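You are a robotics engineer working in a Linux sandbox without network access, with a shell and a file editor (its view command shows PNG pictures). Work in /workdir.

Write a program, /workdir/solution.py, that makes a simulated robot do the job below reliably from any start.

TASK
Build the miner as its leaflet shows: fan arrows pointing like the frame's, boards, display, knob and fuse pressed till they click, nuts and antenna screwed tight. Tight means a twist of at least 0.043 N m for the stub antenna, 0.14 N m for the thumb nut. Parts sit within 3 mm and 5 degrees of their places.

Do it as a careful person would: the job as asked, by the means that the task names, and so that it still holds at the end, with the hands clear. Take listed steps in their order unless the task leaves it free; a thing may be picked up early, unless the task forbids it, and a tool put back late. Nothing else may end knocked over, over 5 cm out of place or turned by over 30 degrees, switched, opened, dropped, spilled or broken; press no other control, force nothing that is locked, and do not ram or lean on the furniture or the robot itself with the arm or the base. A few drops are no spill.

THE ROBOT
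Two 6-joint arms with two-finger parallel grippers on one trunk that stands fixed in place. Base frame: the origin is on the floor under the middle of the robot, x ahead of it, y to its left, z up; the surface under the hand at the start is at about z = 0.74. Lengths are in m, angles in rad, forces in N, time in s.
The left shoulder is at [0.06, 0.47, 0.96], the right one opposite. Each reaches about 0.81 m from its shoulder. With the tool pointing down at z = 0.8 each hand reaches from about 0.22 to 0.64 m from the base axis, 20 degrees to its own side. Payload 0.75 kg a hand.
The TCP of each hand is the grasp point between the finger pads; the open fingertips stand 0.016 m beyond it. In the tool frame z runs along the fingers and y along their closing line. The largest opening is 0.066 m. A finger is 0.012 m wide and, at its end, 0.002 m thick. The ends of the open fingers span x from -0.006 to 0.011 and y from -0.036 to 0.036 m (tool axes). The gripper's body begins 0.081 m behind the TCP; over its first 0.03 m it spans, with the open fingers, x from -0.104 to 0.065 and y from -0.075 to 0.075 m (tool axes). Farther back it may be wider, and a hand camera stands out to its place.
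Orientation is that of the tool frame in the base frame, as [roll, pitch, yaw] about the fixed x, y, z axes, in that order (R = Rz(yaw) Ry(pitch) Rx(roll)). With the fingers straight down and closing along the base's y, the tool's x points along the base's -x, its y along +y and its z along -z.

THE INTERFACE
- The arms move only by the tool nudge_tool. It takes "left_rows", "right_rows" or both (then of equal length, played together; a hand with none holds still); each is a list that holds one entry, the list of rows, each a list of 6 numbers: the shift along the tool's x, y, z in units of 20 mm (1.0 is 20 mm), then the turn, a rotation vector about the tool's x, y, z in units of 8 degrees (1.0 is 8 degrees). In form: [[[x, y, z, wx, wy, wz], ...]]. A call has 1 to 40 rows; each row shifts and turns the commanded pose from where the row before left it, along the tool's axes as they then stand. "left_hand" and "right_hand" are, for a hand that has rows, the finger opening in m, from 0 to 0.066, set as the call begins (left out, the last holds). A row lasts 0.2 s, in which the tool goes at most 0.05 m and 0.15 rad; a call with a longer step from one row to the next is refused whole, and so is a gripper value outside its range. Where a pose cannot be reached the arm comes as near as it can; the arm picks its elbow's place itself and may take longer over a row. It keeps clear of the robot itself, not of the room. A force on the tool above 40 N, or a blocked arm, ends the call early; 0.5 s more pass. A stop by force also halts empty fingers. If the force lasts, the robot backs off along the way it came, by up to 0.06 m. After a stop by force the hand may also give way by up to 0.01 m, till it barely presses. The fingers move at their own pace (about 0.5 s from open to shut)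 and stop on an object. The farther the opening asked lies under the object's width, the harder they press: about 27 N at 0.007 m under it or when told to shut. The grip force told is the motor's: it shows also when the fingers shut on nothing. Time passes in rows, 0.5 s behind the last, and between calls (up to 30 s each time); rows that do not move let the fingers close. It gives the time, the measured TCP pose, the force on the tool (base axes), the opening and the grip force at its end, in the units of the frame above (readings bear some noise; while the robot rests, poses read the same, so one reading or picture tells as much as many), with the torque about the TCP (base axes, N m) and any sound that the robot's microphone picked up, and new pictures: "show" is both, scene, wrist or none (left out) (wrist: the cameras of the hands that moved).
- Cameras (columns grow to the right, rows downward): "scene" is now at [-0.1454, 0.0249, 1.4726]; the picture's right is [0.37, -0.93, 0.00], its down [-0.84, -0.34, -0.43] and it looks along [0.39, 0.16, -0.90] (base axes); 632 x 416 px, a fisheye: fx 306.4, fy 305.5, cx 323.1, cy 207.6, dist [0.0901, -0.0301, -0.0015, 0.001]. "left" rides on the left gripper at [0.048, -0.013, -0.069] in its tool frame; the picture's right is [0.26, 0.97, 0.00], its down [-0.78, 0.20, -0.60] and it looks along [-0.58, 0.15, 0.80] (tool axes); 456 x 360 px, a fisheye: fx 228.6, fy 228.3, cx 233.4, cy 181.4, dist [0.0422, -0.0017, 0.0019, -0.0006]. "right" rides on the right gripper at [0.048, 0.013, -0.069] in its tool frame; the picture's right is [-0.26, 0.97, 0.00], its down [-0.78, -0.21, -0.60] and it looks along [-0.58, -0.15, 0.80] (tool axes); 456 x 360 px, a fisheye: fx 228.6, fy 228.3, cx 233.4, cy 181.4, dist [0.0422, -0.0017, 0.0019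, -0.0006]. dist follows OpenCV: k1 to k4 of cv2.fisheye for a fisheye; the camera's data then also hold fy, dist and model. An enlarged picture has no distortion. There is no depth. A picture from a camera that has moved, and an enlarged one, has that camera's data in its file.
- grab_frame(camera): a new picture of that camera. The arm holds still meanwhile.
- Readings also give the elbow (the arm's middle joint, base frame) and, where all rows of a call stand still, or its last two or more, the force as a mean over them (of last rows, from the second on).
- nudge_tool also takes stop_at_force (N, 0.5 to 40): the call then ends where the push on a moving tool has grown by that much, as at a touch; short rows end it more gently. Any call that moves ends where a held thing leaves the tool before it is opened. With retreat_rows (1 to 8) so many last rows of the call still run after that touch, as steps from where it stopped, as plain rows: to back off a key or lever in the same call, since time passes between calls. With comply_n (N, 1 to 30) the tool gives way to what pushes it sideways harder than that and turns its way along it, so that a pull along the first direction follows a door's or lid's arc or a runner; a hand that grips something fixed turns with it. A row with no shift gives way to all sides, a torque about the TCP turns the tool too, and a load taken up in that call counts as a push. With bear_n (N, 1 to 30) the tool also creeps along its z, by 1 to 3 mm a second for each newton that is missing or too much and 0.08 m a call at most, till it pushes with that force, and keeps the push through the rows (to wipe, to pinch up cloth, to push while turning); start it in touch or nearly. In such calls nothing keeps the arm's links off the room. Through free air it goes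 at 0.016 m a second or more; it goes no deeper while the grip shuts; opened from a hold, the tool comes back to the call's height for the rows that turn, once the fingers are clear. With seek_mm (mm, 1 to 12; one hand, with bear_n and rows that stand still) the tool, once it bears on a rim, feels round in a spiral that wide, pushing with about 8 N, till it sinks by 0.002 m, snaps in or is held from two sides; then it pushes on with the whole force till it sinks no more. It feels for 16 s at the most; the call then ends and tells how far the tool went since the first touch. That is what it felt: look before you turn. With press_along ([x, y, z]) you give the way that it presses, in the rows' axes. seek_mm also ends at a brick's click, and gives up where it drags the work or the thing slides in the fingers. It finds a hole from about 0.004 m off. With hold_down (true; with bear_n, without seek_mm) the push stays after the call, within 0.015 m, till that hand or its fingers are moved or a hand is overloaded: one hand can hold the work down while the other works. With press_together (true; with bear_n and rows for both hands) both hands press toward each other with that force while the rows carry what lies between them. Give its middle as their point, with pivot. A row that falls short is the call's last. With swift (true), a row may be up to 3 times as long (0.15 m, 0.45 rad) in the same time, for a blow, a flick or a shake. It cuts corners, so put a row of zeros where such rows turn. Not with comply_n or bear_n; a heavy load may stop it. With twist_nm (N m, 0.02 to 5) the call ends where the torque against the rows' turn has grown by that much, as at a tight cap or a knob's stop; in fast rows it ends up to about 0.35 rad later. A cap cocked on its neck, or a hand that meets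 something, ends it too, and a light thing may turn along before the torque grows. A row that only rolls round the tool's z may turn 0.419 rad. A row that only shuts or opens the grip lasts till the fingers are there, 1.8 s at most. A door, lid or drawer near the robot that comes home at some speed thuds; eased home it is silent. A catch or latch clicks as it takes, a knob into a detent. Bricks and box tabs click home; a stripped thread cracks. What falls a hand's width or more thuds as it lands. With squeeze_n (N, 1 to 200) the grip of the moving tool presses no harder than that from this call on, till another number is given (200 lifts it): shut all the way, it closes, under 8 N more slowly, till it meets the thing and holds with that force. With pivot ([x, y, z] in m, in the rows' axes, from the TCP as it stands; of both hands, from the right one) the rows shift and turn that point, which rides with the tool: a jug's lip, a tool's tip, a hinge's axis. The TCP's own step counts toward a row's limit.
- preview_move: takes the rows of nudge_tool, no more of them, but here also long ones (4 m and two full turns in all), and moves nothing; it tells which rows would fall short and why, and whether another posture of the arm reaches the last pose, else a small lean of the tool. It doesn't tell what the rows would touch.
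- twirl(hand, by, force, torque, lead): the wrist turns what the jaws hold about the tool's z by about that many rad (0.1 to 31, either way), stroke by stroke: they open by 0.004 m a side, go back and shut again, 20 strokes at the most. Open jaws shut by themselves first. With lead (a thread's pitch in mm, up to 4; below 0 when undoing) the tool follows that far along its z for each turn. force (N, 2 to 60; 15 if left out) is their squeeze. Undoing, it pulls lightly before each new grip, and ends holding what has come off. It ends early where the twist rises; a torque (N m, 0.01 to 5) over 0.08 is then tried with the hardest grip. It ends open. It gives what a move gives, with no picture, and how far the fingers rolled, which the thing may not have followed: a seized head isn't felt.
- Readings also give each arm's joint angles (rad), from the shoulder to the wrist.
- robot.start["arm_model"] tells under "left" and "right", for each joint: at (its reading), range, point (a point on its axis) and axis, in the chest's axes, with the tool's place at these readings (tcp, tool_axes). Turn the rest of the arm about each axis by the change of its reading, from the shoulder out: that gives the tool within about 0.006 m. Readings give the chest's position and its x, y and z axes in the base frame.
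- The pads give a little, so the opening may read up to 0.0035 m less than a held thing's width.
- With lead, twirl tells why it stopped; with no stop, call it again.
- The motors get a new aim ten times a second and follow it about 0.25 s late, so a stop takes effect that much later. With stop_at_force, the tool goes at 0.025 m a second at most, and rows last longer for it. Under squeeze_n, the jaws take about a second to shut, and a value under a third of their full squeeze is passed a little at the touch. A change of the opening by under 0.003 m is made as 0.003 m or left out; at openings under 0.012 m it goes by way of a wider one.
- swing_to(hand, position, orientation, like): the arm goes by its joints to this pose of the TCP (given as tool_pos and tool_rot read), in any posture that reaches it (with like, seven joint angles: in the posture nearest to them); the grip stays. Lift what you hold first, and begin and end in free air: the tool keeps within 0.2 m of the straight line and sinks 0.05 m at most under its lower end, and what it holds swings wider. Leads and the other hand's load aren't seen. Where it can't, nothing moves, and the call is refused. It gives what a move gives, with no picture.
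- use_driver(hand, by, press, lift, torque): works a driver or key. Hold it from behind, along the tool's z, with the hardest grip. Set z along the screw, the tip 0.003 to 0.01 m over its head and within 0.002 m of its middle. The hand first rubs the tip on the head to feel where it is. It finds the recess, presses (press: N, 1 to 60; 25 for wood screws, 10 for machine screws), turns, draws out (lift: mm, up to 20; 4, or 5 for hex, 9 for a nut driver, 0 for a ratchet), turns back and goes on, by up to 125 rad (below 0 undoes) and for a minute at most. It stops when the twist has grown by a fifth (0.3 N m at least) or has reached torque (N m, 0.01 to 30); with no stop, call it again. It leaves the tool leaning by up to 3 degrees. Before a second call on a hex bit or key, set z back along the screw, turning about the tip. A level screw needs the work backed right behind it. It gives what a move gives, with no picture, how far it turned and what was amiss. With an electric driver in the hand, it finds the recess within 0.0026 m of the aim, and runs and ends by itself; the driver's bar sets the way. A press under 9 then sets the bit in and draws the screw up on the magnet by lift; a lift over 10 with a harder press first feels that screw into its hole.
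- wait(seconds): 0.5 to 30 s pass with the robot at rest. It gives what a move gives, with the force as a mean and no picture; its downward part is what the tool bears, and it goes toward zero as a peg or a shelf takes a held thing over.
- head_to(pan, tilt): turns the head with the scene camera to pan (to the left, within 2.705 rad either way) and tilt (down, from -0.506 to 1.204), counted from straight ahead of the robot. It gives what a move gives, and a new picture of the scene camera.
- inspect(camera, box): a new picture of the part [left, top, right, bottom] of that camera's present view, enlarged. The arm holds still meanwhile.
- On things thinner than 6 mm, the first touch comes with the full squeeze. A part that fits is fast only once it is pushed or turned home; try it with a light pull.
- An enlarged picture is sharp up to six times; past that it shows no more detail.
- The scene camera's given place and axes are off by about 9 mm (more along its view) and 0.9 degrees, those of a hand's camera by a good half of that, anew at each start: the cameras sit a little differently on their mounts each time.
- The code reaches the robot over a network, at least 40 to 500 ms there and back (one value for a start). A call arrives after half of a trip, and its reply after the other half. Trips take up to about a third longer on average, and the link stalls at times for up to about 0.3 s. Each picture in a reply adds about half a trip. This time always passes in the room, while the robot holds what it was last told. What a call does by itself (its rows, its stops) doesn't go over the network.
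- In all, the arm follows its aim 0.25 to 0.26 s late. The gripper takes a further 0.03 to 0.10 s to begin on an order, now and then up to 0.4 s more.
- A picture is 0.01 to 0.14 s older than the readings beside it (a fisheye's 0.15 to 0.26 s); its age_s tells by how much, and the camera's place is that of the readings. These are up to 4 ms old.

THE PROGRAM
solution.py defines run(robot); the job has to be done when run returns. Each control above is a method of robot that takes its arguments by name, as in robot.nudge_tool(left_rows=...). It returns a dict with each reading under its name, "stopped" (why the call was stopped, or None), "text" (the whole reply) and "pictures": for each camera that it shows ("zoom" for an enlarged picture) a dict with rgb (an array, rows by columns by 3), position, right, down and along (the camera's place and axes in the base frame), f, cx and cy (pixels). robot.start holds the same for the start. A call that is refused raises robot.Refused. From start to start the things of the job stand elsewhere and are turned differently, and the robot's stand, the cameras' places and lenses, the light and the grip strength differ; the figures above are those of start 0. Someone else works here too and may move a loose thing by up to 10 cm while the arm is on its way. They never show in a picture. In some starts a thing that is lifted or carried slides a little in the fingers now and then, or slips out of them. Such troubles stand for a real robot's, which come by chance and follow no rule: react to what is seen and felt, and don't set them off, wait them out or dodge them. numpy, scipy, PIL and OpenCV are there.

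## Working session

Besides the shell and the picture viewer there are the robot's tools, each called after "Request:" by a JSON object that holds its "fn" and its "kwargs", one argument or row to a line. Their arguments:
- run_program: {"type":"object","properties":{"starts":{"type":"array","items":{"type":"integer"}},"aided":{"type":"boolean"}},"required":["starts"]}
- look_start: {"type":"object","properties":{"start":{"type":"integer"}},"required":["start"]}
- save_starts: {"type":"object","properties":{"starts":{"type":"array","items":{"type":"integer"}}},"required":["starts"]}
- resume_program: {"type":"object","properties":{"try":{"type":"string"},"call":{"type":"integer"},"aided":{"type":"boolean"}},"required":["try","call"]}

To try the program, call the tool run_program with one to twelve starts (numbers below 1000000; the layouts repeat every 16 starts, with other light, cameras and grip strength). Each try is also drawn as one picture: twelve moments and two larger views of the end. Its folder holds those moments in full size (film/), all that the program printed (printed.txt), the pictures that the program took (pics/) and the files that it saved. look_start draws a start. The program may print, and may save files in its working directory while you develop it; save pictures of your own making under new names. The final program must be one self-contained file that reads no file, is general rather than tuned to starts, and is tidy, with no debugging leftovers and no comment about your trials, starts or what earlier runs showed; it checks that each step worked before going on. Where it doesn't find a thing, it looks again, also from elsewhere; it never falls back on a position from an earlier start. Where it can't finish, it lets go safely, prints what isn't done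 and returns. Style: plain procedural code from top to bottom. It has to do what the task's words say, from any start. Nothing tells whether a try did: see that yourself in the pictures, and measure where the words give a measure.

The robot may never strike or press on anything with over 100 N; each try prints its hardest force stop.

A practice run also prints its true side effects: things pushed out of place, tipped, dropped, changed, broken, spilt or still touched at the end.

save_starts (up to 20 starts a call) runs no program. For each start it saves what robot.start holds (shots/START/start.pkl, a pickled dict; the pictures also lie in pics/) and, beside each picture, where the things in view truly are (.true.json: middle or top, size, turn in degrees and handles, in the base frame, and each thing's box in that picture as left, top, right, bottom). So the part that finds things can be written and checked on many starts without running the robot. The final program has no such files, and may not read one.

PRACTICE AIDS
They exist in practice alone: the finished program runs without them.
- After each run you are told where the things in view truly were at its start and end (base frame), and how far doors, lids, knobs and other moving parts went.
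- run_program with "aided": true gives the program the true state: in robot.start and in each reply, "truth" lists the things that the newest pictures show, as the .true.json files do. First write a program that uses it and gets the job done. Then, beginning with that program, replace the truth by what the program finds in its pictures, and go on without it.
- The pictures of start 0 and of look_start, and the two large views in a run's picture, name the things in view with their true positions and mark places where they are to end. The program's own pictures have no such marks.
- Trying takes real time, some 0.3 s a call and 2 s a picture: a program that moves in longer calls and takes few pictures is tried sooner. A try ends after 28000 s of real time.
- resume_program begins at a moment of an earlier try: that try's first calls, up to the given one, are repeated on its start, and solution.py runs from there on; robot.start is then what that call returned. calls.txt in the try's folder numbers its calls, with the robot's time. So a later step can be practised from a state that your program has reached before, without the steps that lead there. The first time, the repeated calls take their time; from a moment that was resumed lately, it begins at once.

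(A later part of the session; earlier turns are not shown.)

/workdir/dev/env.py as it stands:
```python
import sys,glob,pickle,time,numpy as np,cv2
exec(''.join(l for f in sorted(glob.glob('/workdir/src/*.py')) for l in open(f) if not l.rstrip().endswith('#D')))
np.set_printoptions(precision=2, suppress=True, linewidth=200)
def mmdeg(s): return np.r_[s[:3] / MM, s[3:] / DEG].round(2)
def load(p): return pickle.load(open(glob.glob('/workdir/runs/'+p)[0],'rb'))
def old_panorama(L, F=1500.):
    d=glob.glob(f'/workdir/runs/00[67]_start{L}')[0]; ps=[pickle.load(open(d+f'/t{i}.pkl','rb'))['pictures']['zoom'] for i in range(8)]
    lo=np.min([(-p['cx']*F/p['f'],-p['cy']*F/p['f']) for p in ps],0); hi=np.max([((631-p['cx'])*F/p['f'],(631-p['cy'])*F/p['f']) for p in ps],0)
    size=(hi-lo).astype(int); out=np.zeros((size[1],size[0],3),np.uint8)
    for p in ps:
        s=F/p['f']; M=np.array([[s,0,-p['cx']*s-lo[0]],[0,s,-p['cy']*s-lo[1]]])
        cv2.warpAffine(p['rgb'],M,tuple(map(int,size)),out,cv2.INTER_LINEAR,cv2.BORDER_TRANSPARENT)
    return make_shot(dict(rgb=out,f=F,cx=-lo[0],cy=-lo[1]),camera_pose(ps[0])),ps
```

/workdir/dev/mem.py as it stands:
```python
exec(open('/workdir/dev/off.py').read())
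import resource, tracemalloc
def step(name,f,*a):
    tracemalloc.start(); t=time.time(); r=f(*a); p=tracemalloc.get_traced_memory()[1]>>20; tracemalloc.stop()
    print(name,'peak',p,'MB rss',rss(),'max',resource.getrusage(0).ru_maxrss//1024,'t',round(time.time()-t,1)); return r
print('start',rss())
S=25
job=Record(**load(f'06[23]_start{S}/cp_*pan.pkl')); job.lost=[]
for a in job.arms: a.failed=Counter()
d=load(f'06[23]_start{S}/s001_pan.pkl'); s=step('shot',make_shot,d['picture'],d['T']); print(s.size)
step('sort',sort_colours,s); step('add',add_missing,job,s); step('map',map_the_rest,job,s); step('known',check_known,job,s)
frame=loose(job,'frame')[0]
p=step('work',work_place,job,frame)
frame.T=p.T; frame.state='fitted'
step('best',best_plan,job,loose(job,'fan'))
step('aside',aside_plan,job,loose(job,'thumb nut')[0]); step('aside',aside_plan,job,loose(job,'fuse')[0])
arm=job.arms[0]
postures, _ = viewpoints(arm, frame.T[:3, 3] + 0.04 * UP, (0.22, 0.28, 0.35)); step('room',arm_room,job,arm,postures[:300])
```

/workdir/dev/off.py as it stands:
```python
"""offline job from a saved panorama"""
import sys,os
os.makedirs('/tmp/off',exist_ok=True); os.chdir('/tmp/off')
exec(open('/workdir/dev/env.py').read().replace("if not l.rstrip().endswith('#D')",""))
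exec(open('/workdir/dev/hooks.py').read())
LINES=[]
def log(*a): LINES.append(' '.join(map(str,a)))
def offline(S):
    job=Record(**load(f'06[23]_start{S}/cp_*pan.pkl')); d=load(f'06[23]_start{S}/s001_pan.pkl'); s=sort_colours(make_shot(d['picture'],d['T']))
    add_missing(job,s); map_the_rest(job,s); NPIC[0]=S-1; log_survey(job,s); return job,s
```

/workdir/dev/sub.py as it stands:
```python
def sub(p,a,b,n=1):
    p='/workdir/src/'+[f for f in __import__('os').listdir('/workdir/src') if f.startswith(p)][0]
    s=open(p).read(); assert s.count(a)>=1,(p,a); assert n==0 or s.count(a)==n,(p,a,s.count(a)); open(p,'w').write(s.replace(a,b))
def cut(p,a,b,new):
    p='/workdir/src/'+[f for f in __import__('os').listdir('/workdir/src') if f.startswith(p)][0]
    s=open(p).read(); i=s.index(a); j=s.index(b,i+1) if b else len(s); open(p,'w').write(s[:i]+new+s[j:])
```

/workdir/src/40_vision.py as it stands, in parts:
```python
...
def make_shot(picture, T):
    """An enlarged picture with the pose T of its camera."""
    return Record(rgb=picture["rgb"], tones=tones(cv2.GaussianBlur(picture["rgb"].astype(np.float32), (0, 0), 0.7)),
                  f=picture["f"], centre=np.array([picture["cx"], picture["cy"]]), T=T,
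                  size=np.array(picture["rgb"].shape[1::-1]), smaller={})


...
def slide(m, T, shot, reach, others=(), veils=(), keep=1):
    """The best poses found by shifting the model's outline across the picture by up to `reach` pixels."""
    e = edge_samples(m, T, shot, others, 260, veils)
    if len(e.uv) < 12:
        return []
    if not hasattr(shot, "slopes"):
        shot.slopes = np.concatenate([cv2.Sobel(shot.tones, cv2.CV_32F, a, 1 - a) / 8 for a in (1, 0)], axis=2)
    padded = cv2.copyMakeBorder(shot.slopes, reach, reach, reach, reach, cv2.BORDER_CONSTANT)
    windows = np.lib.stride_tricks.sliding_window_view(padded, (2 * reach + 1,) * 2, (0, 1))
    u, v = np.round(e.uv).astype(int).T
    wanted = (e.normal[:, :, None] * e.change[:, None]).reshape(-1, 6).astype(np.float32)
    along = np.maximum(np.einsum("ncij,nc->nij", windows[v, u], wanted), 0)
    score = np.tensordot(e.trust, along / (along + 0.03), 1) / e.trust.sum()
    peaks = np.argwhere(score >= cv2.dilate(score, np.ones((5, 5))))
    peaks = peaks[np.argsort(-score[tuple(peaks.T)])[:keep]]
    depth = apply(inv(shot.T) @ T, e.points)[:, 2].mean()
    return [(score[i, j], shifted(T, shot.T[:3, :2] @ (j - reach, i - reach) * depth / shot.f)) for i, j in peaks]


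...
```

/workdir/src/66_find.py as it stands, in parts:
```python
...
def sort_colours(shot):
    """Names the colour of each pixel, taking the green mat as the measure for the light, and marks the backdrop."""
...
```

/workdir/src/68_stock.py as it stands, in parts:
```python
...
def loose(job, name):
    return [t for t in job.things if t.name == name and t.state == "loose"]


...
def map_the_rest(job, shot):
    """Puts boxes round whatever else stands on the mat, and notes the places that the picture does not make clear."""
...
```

```bash
cd /workdir; cat > /tmp/e.py <<'EOF'
exec(open('dev/sub.py').read())
cut('40','''    if not hasattr(shot, "slopes"):''','''    wanted = (e.normal''','''    low, high = np.round(e.uv).min(0), np.round(e.uv).max(0)
    grid = np.mgrid[low[1] - reach - 1:high[1] + reach + 2, low[0] - reach - 1:high[0] + reach + 2].astype(np.float32)
    patch = cv2.remap(shot.tones, grid[1], grid[0], cv2.INTER_NEAREST, borderMode=cv2.BORDER_REPLICATE)
    slopes = np.concatenate([cv2.Sobel(patch, cv2.CV_32F, a, 1 - a) / 8 for a in (1, 0)], axis=2)
    windows = np.lib.stride_tricks.sliding_window_view(slopes, (2 * reach + 1,) * 2, (0, 1))
    u, v = (np.round(e.uv) - low + 1).astype(int).T
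''')
EOF
python3 /tmp/e.py; cat > dev/prof.py <<'EOF'
exec(open('/workdir/dev/off.py').read())
import cProfile,pstats
S=25
job=Record(**load(f'06[23]_start{S}/cp_*pan.pkl')); job.lost=[]
for a in job.arms: a.failed=Counter()
d=load(f'06[23]_start{S}/s001_pan.pkl'); s=sort_colours(make_shot(d['picture'],d['T']))
def prof(f,*a):
    pr=cProfile.Profile(); r=pr.runcall(f,*a); st=pstats.Stats(pr); rows=sorted(st.stats.items(),key=lambda kv:-kv[1][2])[:9]
    print(f.__name__, round(st.total_tt,1), [(k[2],v[0],round(v[2],1),round(v[3],1)) for k,v in rows]); return r
prof(add_missing,job,s); map_the_rest(job,s); print(len(job.things))
frame=loose(job,'frame')[0]; p=prof(work_place,job,frame); frame.T=p.T; frame.state='fitted'
prof(aside_plan,job,loose(job,'fuse')[0])
EOF
python3 dev/prof.py; python3 dev/mem.py | tail -8; env | grep -i thread
```

```text
add_missing 27.4 [('edge_samples', 1842, 6.0, 16.8), ('cast', 2104, 5.4, 10.3), ("<method 'reduce' of 'numpy.ufunc' objects>", 373343, 2.0, 2.0), ('<built-in method numpy._core._multiarray_umath.c_einsum>', 931, 1.2, 1.2), ('slide', 931, 1.1, 11.2), ('apply', 100617, 1.0, 1.0), ('pixels', 39940, 0.6, 1.9), ('snap', 911, 0.5, 12.1), ('edge_candidates', 905, 0.5, 0.9)]
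24
work_place 5.7 [('joints_for', 170, 1.6, 2.8), ('turn', 621, 0.7, 0.7), ("<method 'reduce' of 'numpy.ufunc' objects>", 7446, 0.5, 0.5), ('leeway', 170, 0.5, 0.7), ('posture', 170, 0.4, 3.2), ('footprint_room', 13, 0.3, 0.5), ('pose', 732, 0.2, 0.2), ('strain', 170, 0.2, 4.2), ('_clip', 616, 0.2, 0.2)]
aside_plan 17.6 [("<method 'reduce' of 'numpy.ufunc' objects>", 173978, 7.6, 7.6), ('distances', 25334, 5.3, 14.9), ('carried', 25335, 0.5, 0.6), ('norm', 41697, 0.4, 1.6), ('joints_for', 912, 0.4, 0.8), ('apply', 44199, 0.3, 0.4), ('pose', 23503, 0.2, 0.4), ('hand_room', 25334, 0.2, 15.8), ('inv', 23013, 0.2, 0.7)]
add peak 41 MB rss 192 max 192 t 41.3
map peak 11 MB rss 192 max 192 t 0.1
known peak 9 MB rss 192 max 192 t 1.9
work peak 145 MB rss 193 max 300 t 5.0
best peak 6 MB rss 193 max 300 t 0.4
aside peak 15 MB rss 193 max 300 t 0.2
aside peak 73 MB rss 164 max 300 t 20.2
room peak 10 MB rss 170 max 300 t 0.2
```

```bash
cd /workdir && wc -l src/*.py && ls dev
```

```text
   136 src/10_math.py
   100 src/20_solids.py
   140 src/30_models.py
   207 src/40_vision.py
    79 src/50_kin.py
    56 src/52_kinds.py
   184 src/55_motion.py
   113 src/60_sight.py
    55 src/62_locate.py
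   166 src/65_plan.py
   201 src/66_find.py
   183 src/68_stock.py
    78 src/70_start.py
   232 src/72_choose.py
   433 src/75_handle.py
   167 src/80_job.py
  2530 total
Tdc.pkl
Tsmall.pkl
all.sh
an1.py
an2.py
an3.py
base0.py
cal011.pkl
cal1.py
cal2.py
calset.py
crop.py
det.py
env.py
errmodel.py
ev.sh
fing1.py
fing2.py
fing3.py
fit_board.py
fit_frame.py
gauge008.pkl
hooks.py
lg.sh
lib.py
lint.py
m.jpg
m1.jpg
m2.jpg
mem.py
mont.py
off.py
par_antenna.pkl
par_board.pkl
par_ctrl.pkl
par_deck.pkl
par_display.pkl
par_fingers.pkl
par_frame.pkl
par_frame2.pkl
par_fuse.pkl
par_guard.pkl
par_holder.pkl
par_knob.pkl
par_nut.pkl
par_panel.pkl
par_rack1.pkl
par_rack2.pkl
pmodels.py
prof.py
r1.py
reach1.py
rect.py
reloc.py
sag.py
sfm.py
sfm008.pkl
sfm009.log
sfm009.pkl
sh.py
sim.py
sub.py
survey.py
t_cal.py
t_fan.py
t_ins.py
t_l0.py
t_pan.py
t_steer.py
t_tq.py
t_views.py
top0.png
top1.png
top10.png
top11.png
top12.png
top13.png
top14.png
top15.png
top2.png
top3.png
top4.png
top5.png
top6.png
top7.png
top8.png
top9.png
tops0.jpg
tops1.jpg
tops2.jpg
tops3.jpg
truth.pkl
```

```bash
cd /workdir && cat src/72_choose.py src/80_job.py
```

```text
# ---------------------------------------------------------------- choosing hand, grasp and place

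FERRY_COST = 5.0
CELL, CORNER = 2 * MM, np.array([0.0, -0.8])


def strain(arm, T):
    """How awkward it is to hold the tool at the poses T; infinite where the arm cannot."""
    q = posture(arm, T)
    lean, spare = np.arccos(np.clip(-T[..., 2, 2], -1, 1)), leeway(arm, q)
    cost = (lean / (25 * DEG)) ** 2 + (np.maximum(0.95 - q[..., 2], 0) / 0.33) ** 2 + (np.maximum(0.2 - spare, 0) / 0.15) ** 2
    return np.where(spare > 0.02, cost, np.inf)


def least_opening(width):
    return np.clip(width + 7, 13, 66)


def hold_costs(arm, k, places, above, scene=None):
    """The cost of each grasp (columns) of a part at each place (rows) and `above` it, with its room in the scene."""
    T = places[:, None] @ k.grasps
    cost = np.maximum(strain(arm, T), strain(arm, raised(T, above)))
    for width in np.unique(k.widths) if scene is not None else ():
        i = np.nonzero(np.isfinite(cost) & (k.widths == width))
        if len(i[0]):
            room = hand_room(arm, T[i], least_opening(width), scene)
            cost[i] += np.where(room > 0.1 * MM, (np.maximum(3 * MM - room, 0) / (3 * MM)) ** 2, np.inf)
    return cost + 2.0 * ~k.fine


def clearance(thing):
    """How high over its grasp the hand has to be for the fingertips to pass over a thing."""
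    return (thing.model.high[2] - (thing.kind.grasps[0] @ FINGERTIPS)[2, 3]) / MM + 20


SKEWS = np.array([0, 18, -18, 36, -36]) * DEG


def starts(thing):
    """The turns in which a thing can be taken. A small one may also be taken askew, as it swings round between the fingers."""
    k = thing.kind
    if thing.rack or len(k.turns) > 2 or norm(k.model.high - k.model.low) > 0.1:
        return k.turns
    pivots = (thing.T @ k.turns @ k.grasps[0] @ FINGERTIPS)[:, :3, 3]
    return np.concatenate([inv(thing.T) @ pose(pivots, rz(a)) @ pose(-pivots) @ thing.T @ k.turns for a in SKEWS])


def failures(arm, k):
    """How often each grasp has failed. They count against it, so that a new try goes differently."""
    return np.array([arm.failed[k.name, g] for g in range(len(k.grasps))])


def pick_costs(job, arm, thing, scene=None):
    """The cost of each grasp (columns) of a thing in each of its starts (rows)."""
    k = thing.kind
    if thing.state == "held":
        return np.where((np.arange(len(k.grasps)) == arm.grasp) & (arm.held is thing), 0, np.inf)[None]
    scene = obstacles(job, [thing]) if scene is None else scene
    costs = hold_costs(arm, k, thing.T @ starts(thing), clearance(thing), scene)
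    skews = np.abs(SKEWS[np.arange(len(costs)) // len(k.turns), None])
    costs += np.where((skews > 0) & (k.widths > 12), np.inf, skews / (5 * DEG))
    return costs + 2 * failures(arm, k)


def seat_costs(arm, k, seats, scene=None):
    """The cost of each grasp (last axis) in each turn of a part on each of the seats."""
    places = raised(seats[:, None] @ k.turns, k.drop)
    cost = hold_costs(arm, k, places.reshape(-1, 4, 4), k.depth + 14, scene).reshape(len(seats), len(k.turns), -1)
    if k.twist and len(k.turns) > 2:
        cost += np.abs(STROKE - arm.side * posture(arm, places[:, :, None] @ k.grasps)[..., 5]) / 2
    return np.where(~k.fine | ((k.twist > 0) & (k.grasps[:, 2, 2] > -0.999)), np.inf, cost)


def free_seats(job, k):
    taken = [t.place for t in fitted(job, k.name)]
    return [n for n in range(len(k.seats)) if n not in taken]


def seat_options(job, arm, thing):
    k = thing.kind
    seats = fitted(job, k.base)[0].T @ k.seats[free_seats(job, k)]
    return seat_costs(arm, k, seats, obstacles(job, [thing])) + failures(arm, k)


def easiest_pick(job, thing):
    costs = np.array([pick_costs(job, arm, thing) for arm in job.arms])
    arm, start, g = np.unravel_index(costs.argmin(), costs.shape)
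    if np.isinf(costs.min()):
        raise Trouble("no hand can take the %s" % thing.name)
    return Record(thing=thing, arm=job.arms[arm], grasp=g, start=starts(thing)[start])


def direct_plan(job, thing):
    """The easiest way to take a thing to a seat in one go."""
    plans = []
    for arm in job.arms:
        picks, seats = pick_costs(job, arm, thing), seat_options(job, arm, thing)
        g = (picks.min(0) + 1.5 * seats.min((0, 1))).argmin()
        place, turned = np.unravel_index(seats[..., g].argmin(), seats.shape[:2])
        plans.append(Record(thing=thing, arm=arm, grasp=g, cost=picks[:, g].min() + 1.5 * seats[..., g].min(),
                            start=starts(thing)[picks[:, g].argmin()], spot=None,
                            place=free_seats(job, thing.kind)[place], turned=thing.kind.turns[turned]))
    return min(plans, key=lambda p: p.cost)


def table_map(scene):
    """How far each cell of the table is from the things of a scene."""
    free = np.ones((500, 800), np.uint8)
    for m, T in scene:
        cells = np.round((apply(T, m.outline)[:, :2] - CORNER) / CELL).astype(np.int32)
        cv2.fillConvexPoly(free, cv2.convexHull(cells[:, ::-1].copy()), 0)
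    return cv2.distanceTransform(free, cv2.DIST_L2, 5) * CELL


def footprint_room(table, m, places):
    sides = [np.linspace(a, b, int((b - a) / (12 * MM)) + 2) for a, b in zip(m.low, m.high)]
    points = np.array(np.meshgrid(sides[0], sides[1], sides[2][[0, -1]])).reshape(3, -1).T
    cells = np.round((carried(places, points)[..., :2] - CORNER) / CELL).astype(int)
    return table[tuple(np.moveaxis(np.clip(cells, 0, np.array(table.shape) - 1), -1, 0))].min(-1)


def table_spots(xs, ys, turns):
    x, y, yaw = (a.ravel() for a in np.meshgrid(xs, ys, np.arange(turns) * 2 * np.pi / turns))
    return pose(np.c_[x, y, np.full(len(x), TABLE)], rz(yaw))


def spot_costs(arm, thing, spots, scene=None):
    """The cost of each grasp (columns) of a thing on each spot (rows) of the table, which is taken as bare without a scene."""
    k = thing.kind
    room = np.array([hand_room(arm, spots[0] @ G, least_opening(width), []) for G, width in zip(k.grasps, k.widths)])
    return np.where(room > 0.1 * MM, hold_costs(arm, k, spots, clearance(thing), scene), np.inf)


def ferry_plan(job, thing, spots, later, reserved=()):
    """The easiest way to set a thing down on one of the spots; later(spots, scene) is what each will cost afterwards."""
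    k, scene = thing.kind, obstacles(job, [thing]) + list(reserved)
    room = footprint_room(table_map(scene), k.model, spots)
    spots, room = spots[room > 14 * MM], room[room > 14 * MM]
    options = []
    if len(spots):
        awkward = (np.maximum(55 * MM - room, 0) / (25 * MM)) ** 2 + 2 * norm(spots[:, :2, 3] - thing.T[:2, 3])
        extra = later(spots, None) + awkward
        for arm in job.arms:
            picks = pick_costs(job, arm, thing)
            options += [(c, n, arm, picks) for n, c in enumerate((picks.min(0) + spot_costs(arm, thing, spots)).min(1) + extra)]
    best = Record(cost=np.inf)
    for least, n, arm, picks in sorted(options, key=lambda o: o[0])[:150]:
        if least >= best.cost - 0.3:
            break
        spot = spots[n:n + 1]
        cost = picks.min(0) + spot_costs(arm, thing, spot, scene)[0] + later(spot, scene) + awkward[n]
        if cost.min() < best.cost:
            g = cost.argmin()
            best = Record(thing=thing, arm=arm, grasp=g, start=starts(thing)[picks[:, g].argmin()], spot=spot[0], cost=cost[g])
    return best


def resting_spots(k):
    spots = table_spots(np.arange(0.25, 0.56, 0.025), np.arange(-0.45, 0.46, 0.03), 12)
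    return spots @ k.rests[0] if k.rests else spots[:0]


def onward_costs(job, thing, seats):
    """Tells what it costs to take a thing from a spot onward, given the cost of each grasp there for each arm."""
    return lambda spots, scene: np.min([(spot_costs(arm, thing, spots, scene) + 1.5 * seat).min(1)
                                        for arm, seat in zip(job.arms, seats)], axis=0)


def best_plan(job, things):
    """The easiest next move toward fitting one of these things: straight to a seat, or to a handier spot first."""
    plan = min((direct_plan(job, thing) for thing in things), key=lambda p: p.cost)
    for thing in things if plan.cost > FERRY_COST else ():
        seats = [seat_options(job, arm, thing).min((0, 1)) for arm in job.arms]
        ferry = ferry_plan(job, thing, resting_spots(thing.kind), onward_costs(job, thing, seats))
        ferry.cost += FERRY_COST
        plan = min(plan, ferry, key=lambda p: p.cost)
    return plan


def seats_on_frame(k):
    return k.seats if k.base == "frame" else seats_on_frame(KINDS[k.base])[0] @ k.seats


def work_costs(job, places):
    """How hard the whole job would be with the frame at each of these places."""
    total = np.zeros(len(places))
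    for k in list(KINDS.values())[1:]:
        seats = (places[:, None] @ seats_on_frame(k)).reshape(-1, 4, 4)
        plain = Record(**{**vars(k), "turns": k.turns[:2]})
        costs = 1.5 * np.stack([seat_costs(arm, plain, seats).min(1).reshape(len(places), len(k.seats), -1) for arm in job.arms], 2)
        picks = [np.array([pick_costs(job, arm, t, []).min(0) for arm in job.arms]) for t in job.things if t.kind is k]
        picks += [np.array([[FERRY_COST], [0.0]])] * (len(k.seats) - len(picks))
        each = [(costs + (np.minimum(p, p.min() + FERRY_COST + 1) if k.rests else p)).min((2, 3)) for p in picks]
        total += np.min([sum(np.minimum(e[:, n], 100) for e, n in zip(each, order))
                         for order in permutations(range(len(k.seats)))], axis=0)
    return total


MINER = model([box(BLACK, -85, 85, -45, 45, 0, 100)])


def can_take(job, thing, scene):
    return any(np.isfinite(pick_costs(job, arm, thing, scene)).any() for arm in job.arms)


def work_place(job, frame):
    """Where the frame is best built on, and the loose parts that have to be moved first. Its own place is the first in line."""
    parts = [t for t in job.things if t is not frame and t.kind and t.kind.rests]
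    fixed = obstacles(job, parts + [frame])
    places = table_spots(np.arange(0.26, 0.47, 0.02), np.arange(-0.08, 0.17, 0.02), 24)
    places = np.r_[frame.T[None], places[footprint_room(table_map(fixed), FRAME, places) > 20 * MM]]
    room = footprint_room(table_map(fixed), FRAME, places)
    near = np.array([footprint_room(table_map([(t.model, t.T)]), FRAME, places) < 30 * MM for t in parts]).reshape(-1, len(places))
    near[:, 0] = False
    picks = [pick_costs(job, arm, frame).min(0) for arm in job.arms]
    least = work_costs(job, places) + (np.maximum(45 * MM - room, 0) / (15 * MM)) ** 2 + 4 * near.sum(0)
    least[1:] += 3 + np.min([(p + spot_costs(arm, frame, places[1:])).min(1) for arm, p in zip(job.arms, picks)], axis=0)
    best = Record(cost=np.inf)
    for n in np.argsort(least)[:60]:
        if least[n] >= best.cost:
            break
        if n and np.isinf([p + spot_costs(arm, frame, places[n:n + 1], fixed) for arm, p in zip(job.arms, picks)]).all():
            continue
        first = [t for t, flags in zip(parts, near) if flags[n] or not can_take(job, t, job.scenery + [(MINER, places[n])])]
        stuck = [t for t in first if not can_take(job, t, job.scenery + [(FRAME, frame.T)])]
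        cost = least[n] + 4 * (len(first) - near[:, n].sum()) + 50 * len(stuck)
        if cost < best.cost:
            best = Record(cost=cost, T=places[n], new=n > 0, first=first)
    log('work place', best.T[:2, 3], heading(best.T) / DEG, best.cost, 'stay', least[0], [t.name for t in best.first])  #D
    return best


# ---------------------------------------------------------------- the job

COVERS = ("deck", "control board")


def carry_out(job, plan):
    if not np.isfinite(plan.cost):
        raise Trouble("no hand can take the part where it has to go")
    log('PLAN', plan.thing.name, plan.arm.name, 'grasp', plan.grasp, 'cost', round(plan.cost, 1), plan.thing.T[:2, 3], None if plan.spot is None else plan.spot[:2, 3])  #D
    job.surveyed = False
    if plan.thing.state == "loose":
        pick(job, plan)
    if plan.spot is None:
        fit_part(job, plan)
    else:
        set_down(job, plan.arm, plan.spot)


def aside_plan(job, thing, reserved=()):
    """The easiest way to put a thing where it is handy and in nobody's way."""
    return ferry_plan(job, thing, resting_spots(thing.kind), onward_costs(job, thing, (0, 0)), reserved)


def lying_on(job, thing):
    above = apply(thing.T, thing.kind.dots) + np.arange(2, 30, 3)[:, None, None] * MM * UP
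    return [t for name in COVERS for t in loose(job, name)
            if t is not thing and thing.name != "deck" and distances(above, [(t.model, t.T)]).min() < 1 * MM]


def hindrances(job, name):
    """The loose parts that may hide or hem in the parts of this sort, the likeliest first."""
    if not loose(job, name):
        return [t for cover_name in COVERS for t in loose(job, cover_name) if on_table(t.kind, t.T) is t.T]
    dots = np.vstack([apply(t.T, t.kind.dots) for t in loose(job, name)])
    movable = [t for t in job.things if t.state == "loose" and t.name != name and t.kind and t.kind.rests]
    gaps = [distances(dots, [(t.model, t.T)]).min() for t in movable]
    return [t for part in loose(job, name) for t in lying_on(job, part)] + [movable[i] for i in np.argsort(gaps) if gaps[i] < 45 * MM]


def next_plan(job, name):
    """The next move toward fitting a part of this sort. Things are set down only on a table that has just been surveyed."""
    for held in [arm.held for arm in job.arms if arm.held]:
        return best_plan(job, [held]) if held.name == name else aside_plan(job, held)
    if not loose(job, name) and job.surveyed:
        look_around(job, name)
    free = [t for t in loose(job, name) if not lying_on(job, t)]
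    plan = best_plan(job, free) if free else Record(cost=np.inf)
    if not job.surveyed and (np.isinf(plan.cost) or plan.spot is not None):
        survey(job)
        return next_plan(job, name)
    for thing in hindrances(job, name):
        if np.isinf(plan.cost):
            plan = aside_plan(job, thing, [(t.model, t.T) for t in [thing]])
    if np.isinf(plan.cost):
        raise Trouble(("no hand can take the %s to its place" if loose(job, name) else "a %s is not to be found") % name)
    return plan


def free_racks(job):
    """Draws a rack away from the robot's stand if the fingers could not get at all that is in it."""
    for rack in [t for t in racks(job) if len(racked(job, t)) > 1]:
        parts = racked(job, rack)
        lacks = STAND.high[0] + 37 * MM - min(t.T[0, 3] for t in parts)
        if lacks > 0:
            shifts = min(lacks + 6 * MM, 32 * MM) * np.array([(1, y, 0) for y in (0, 0.5, -0.5, 0.9, -0.9)])
            room = footprint_room(table_map(obstacles(job, [rack] + parts)[1:]), rack.model, shifted(rack.T, shifts))
            plan = easiest_pick(job, max(parts, key=lambda t: t.T[0, 3]))
            log('DRAW', rack.name, shifts[np.minimum(room, 10 * MM).argmax()] / MM, room / MM)  #D
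            draw_rack(job, plan, shifts[np.minimum(room, 10 * MM).argmax()])


def find_frame(job):
    for held in [arm.held for arm in job.arms if arm.held]:
        carry_out(job, aside_plan(job, held))
    if not job.surveyed:
        survey(job)
    look_around(job, "frame")
    if lacking(job, "frame"):
        raise Trouble("the frame is not to be found")
    return loose(job, "frame")[0]


def get_ready(job):
    """Learns the errors of arms and cameras, and then takes stock of the table."""
    frame = find_frame(job)
    for arm in job.arms:
        sight_fingers(job, arm)
    learn_errors(job, frame, 9)
    job.things = [frame]
    survey(job)
    for name in RACKED:
        look_around(job, name)
    stage(job, 'ready')  #D


def set_up_frame(job):
    """Brings the frame to where both hands reach it, first clearing that place."""
    frame = find_frame(job)
    free_racks(job)
    place, done = work_place(job, frame), []
    for thing in [t for part in place.first for t in lying_on(job, part) + [part]]:
        if not any(thing is t for t in done):
            carry_out(job, aside_plan(job, thing, [(MINER, place.T)]))
            done.append(thing)
    if place.new:
        carry_out(job, ferry_plan(job, frame, place.T[None], lambda spots, scene: np.zeros(1)))
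    if norm((frame.T - landmark(job, job.mark))[:3, 3]) > 20 * MM:
        learn_errors(job, frame, 4)
    frame.state = "fitted"
    stage(job, 'frame')  #D


def fit_all(job, k):
    while free_seats(job, k):
        carry_out(job, next_plan(job, k.name))
        stage(job, k.name.replace(' ', ''))  #D


def get_clear(job):
    """Takes the hands up from whatever they are at, opening those that pinch something without carrying it."""
    for arm in job.arms:
        if not arm.held and arm.squeeze > 5 and arm.opening > 0.35:
            set_fingers(job, arm, arm.opening + 10, rows=3)
        if not arm.sure:
            glide(job, arm, arm.goal)
        lift_clear(job, arm, 0)


def persevere(job, step, *arguments):
    """Does a step of the job. After each mishap it gets clear, takes a fresh look at the table and goes on from there."""
    for attempt in range(7):
        try:
            if attempt:
                get_clear(job)
                survey(job)
            return step(job, *arguments)
        except Trouble as trouble:
            job.trouble = str(trouble)
            log('TROUBLE', trouble); stage(job, 'trouble')  #D
    raise Stuck(job.trouble)


def withdraw(job):
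    """Sets down what the hands hold and parks them. If there is no way to do that, they just open."""
    try:
        get_clear(job)
        for held in [arm.held for arm in job.arms if arm.held]:
            carry_out(job, aside_plan(job, held))
        park(job)
    except (Trouble, job.robot.Refused):
        for arm in job.arms:
            set_fingers(job, arm, arm.opening + 12)


def run(robot):
    job = new_job(robot)
    try:
        persevere(job, get_ready)
        persevere(job, set_up_frame)
        for k in list(KINDS.values())[1:]:
            persevere(job, fit_all, k)
    except (Stuck, robot.Refused) as reason:
        print("Stopped:", reason)
        log('STUCK', reason)  #D
    withdraw(job)
    undone = ["%s (%d)" % (k.name, len(free_seats(job, k))) for k in KINDS.values() if free_seats(job, k)]
    print("Not fitted: " + ", ".join(undone) if undone else "The miner is built.")
```

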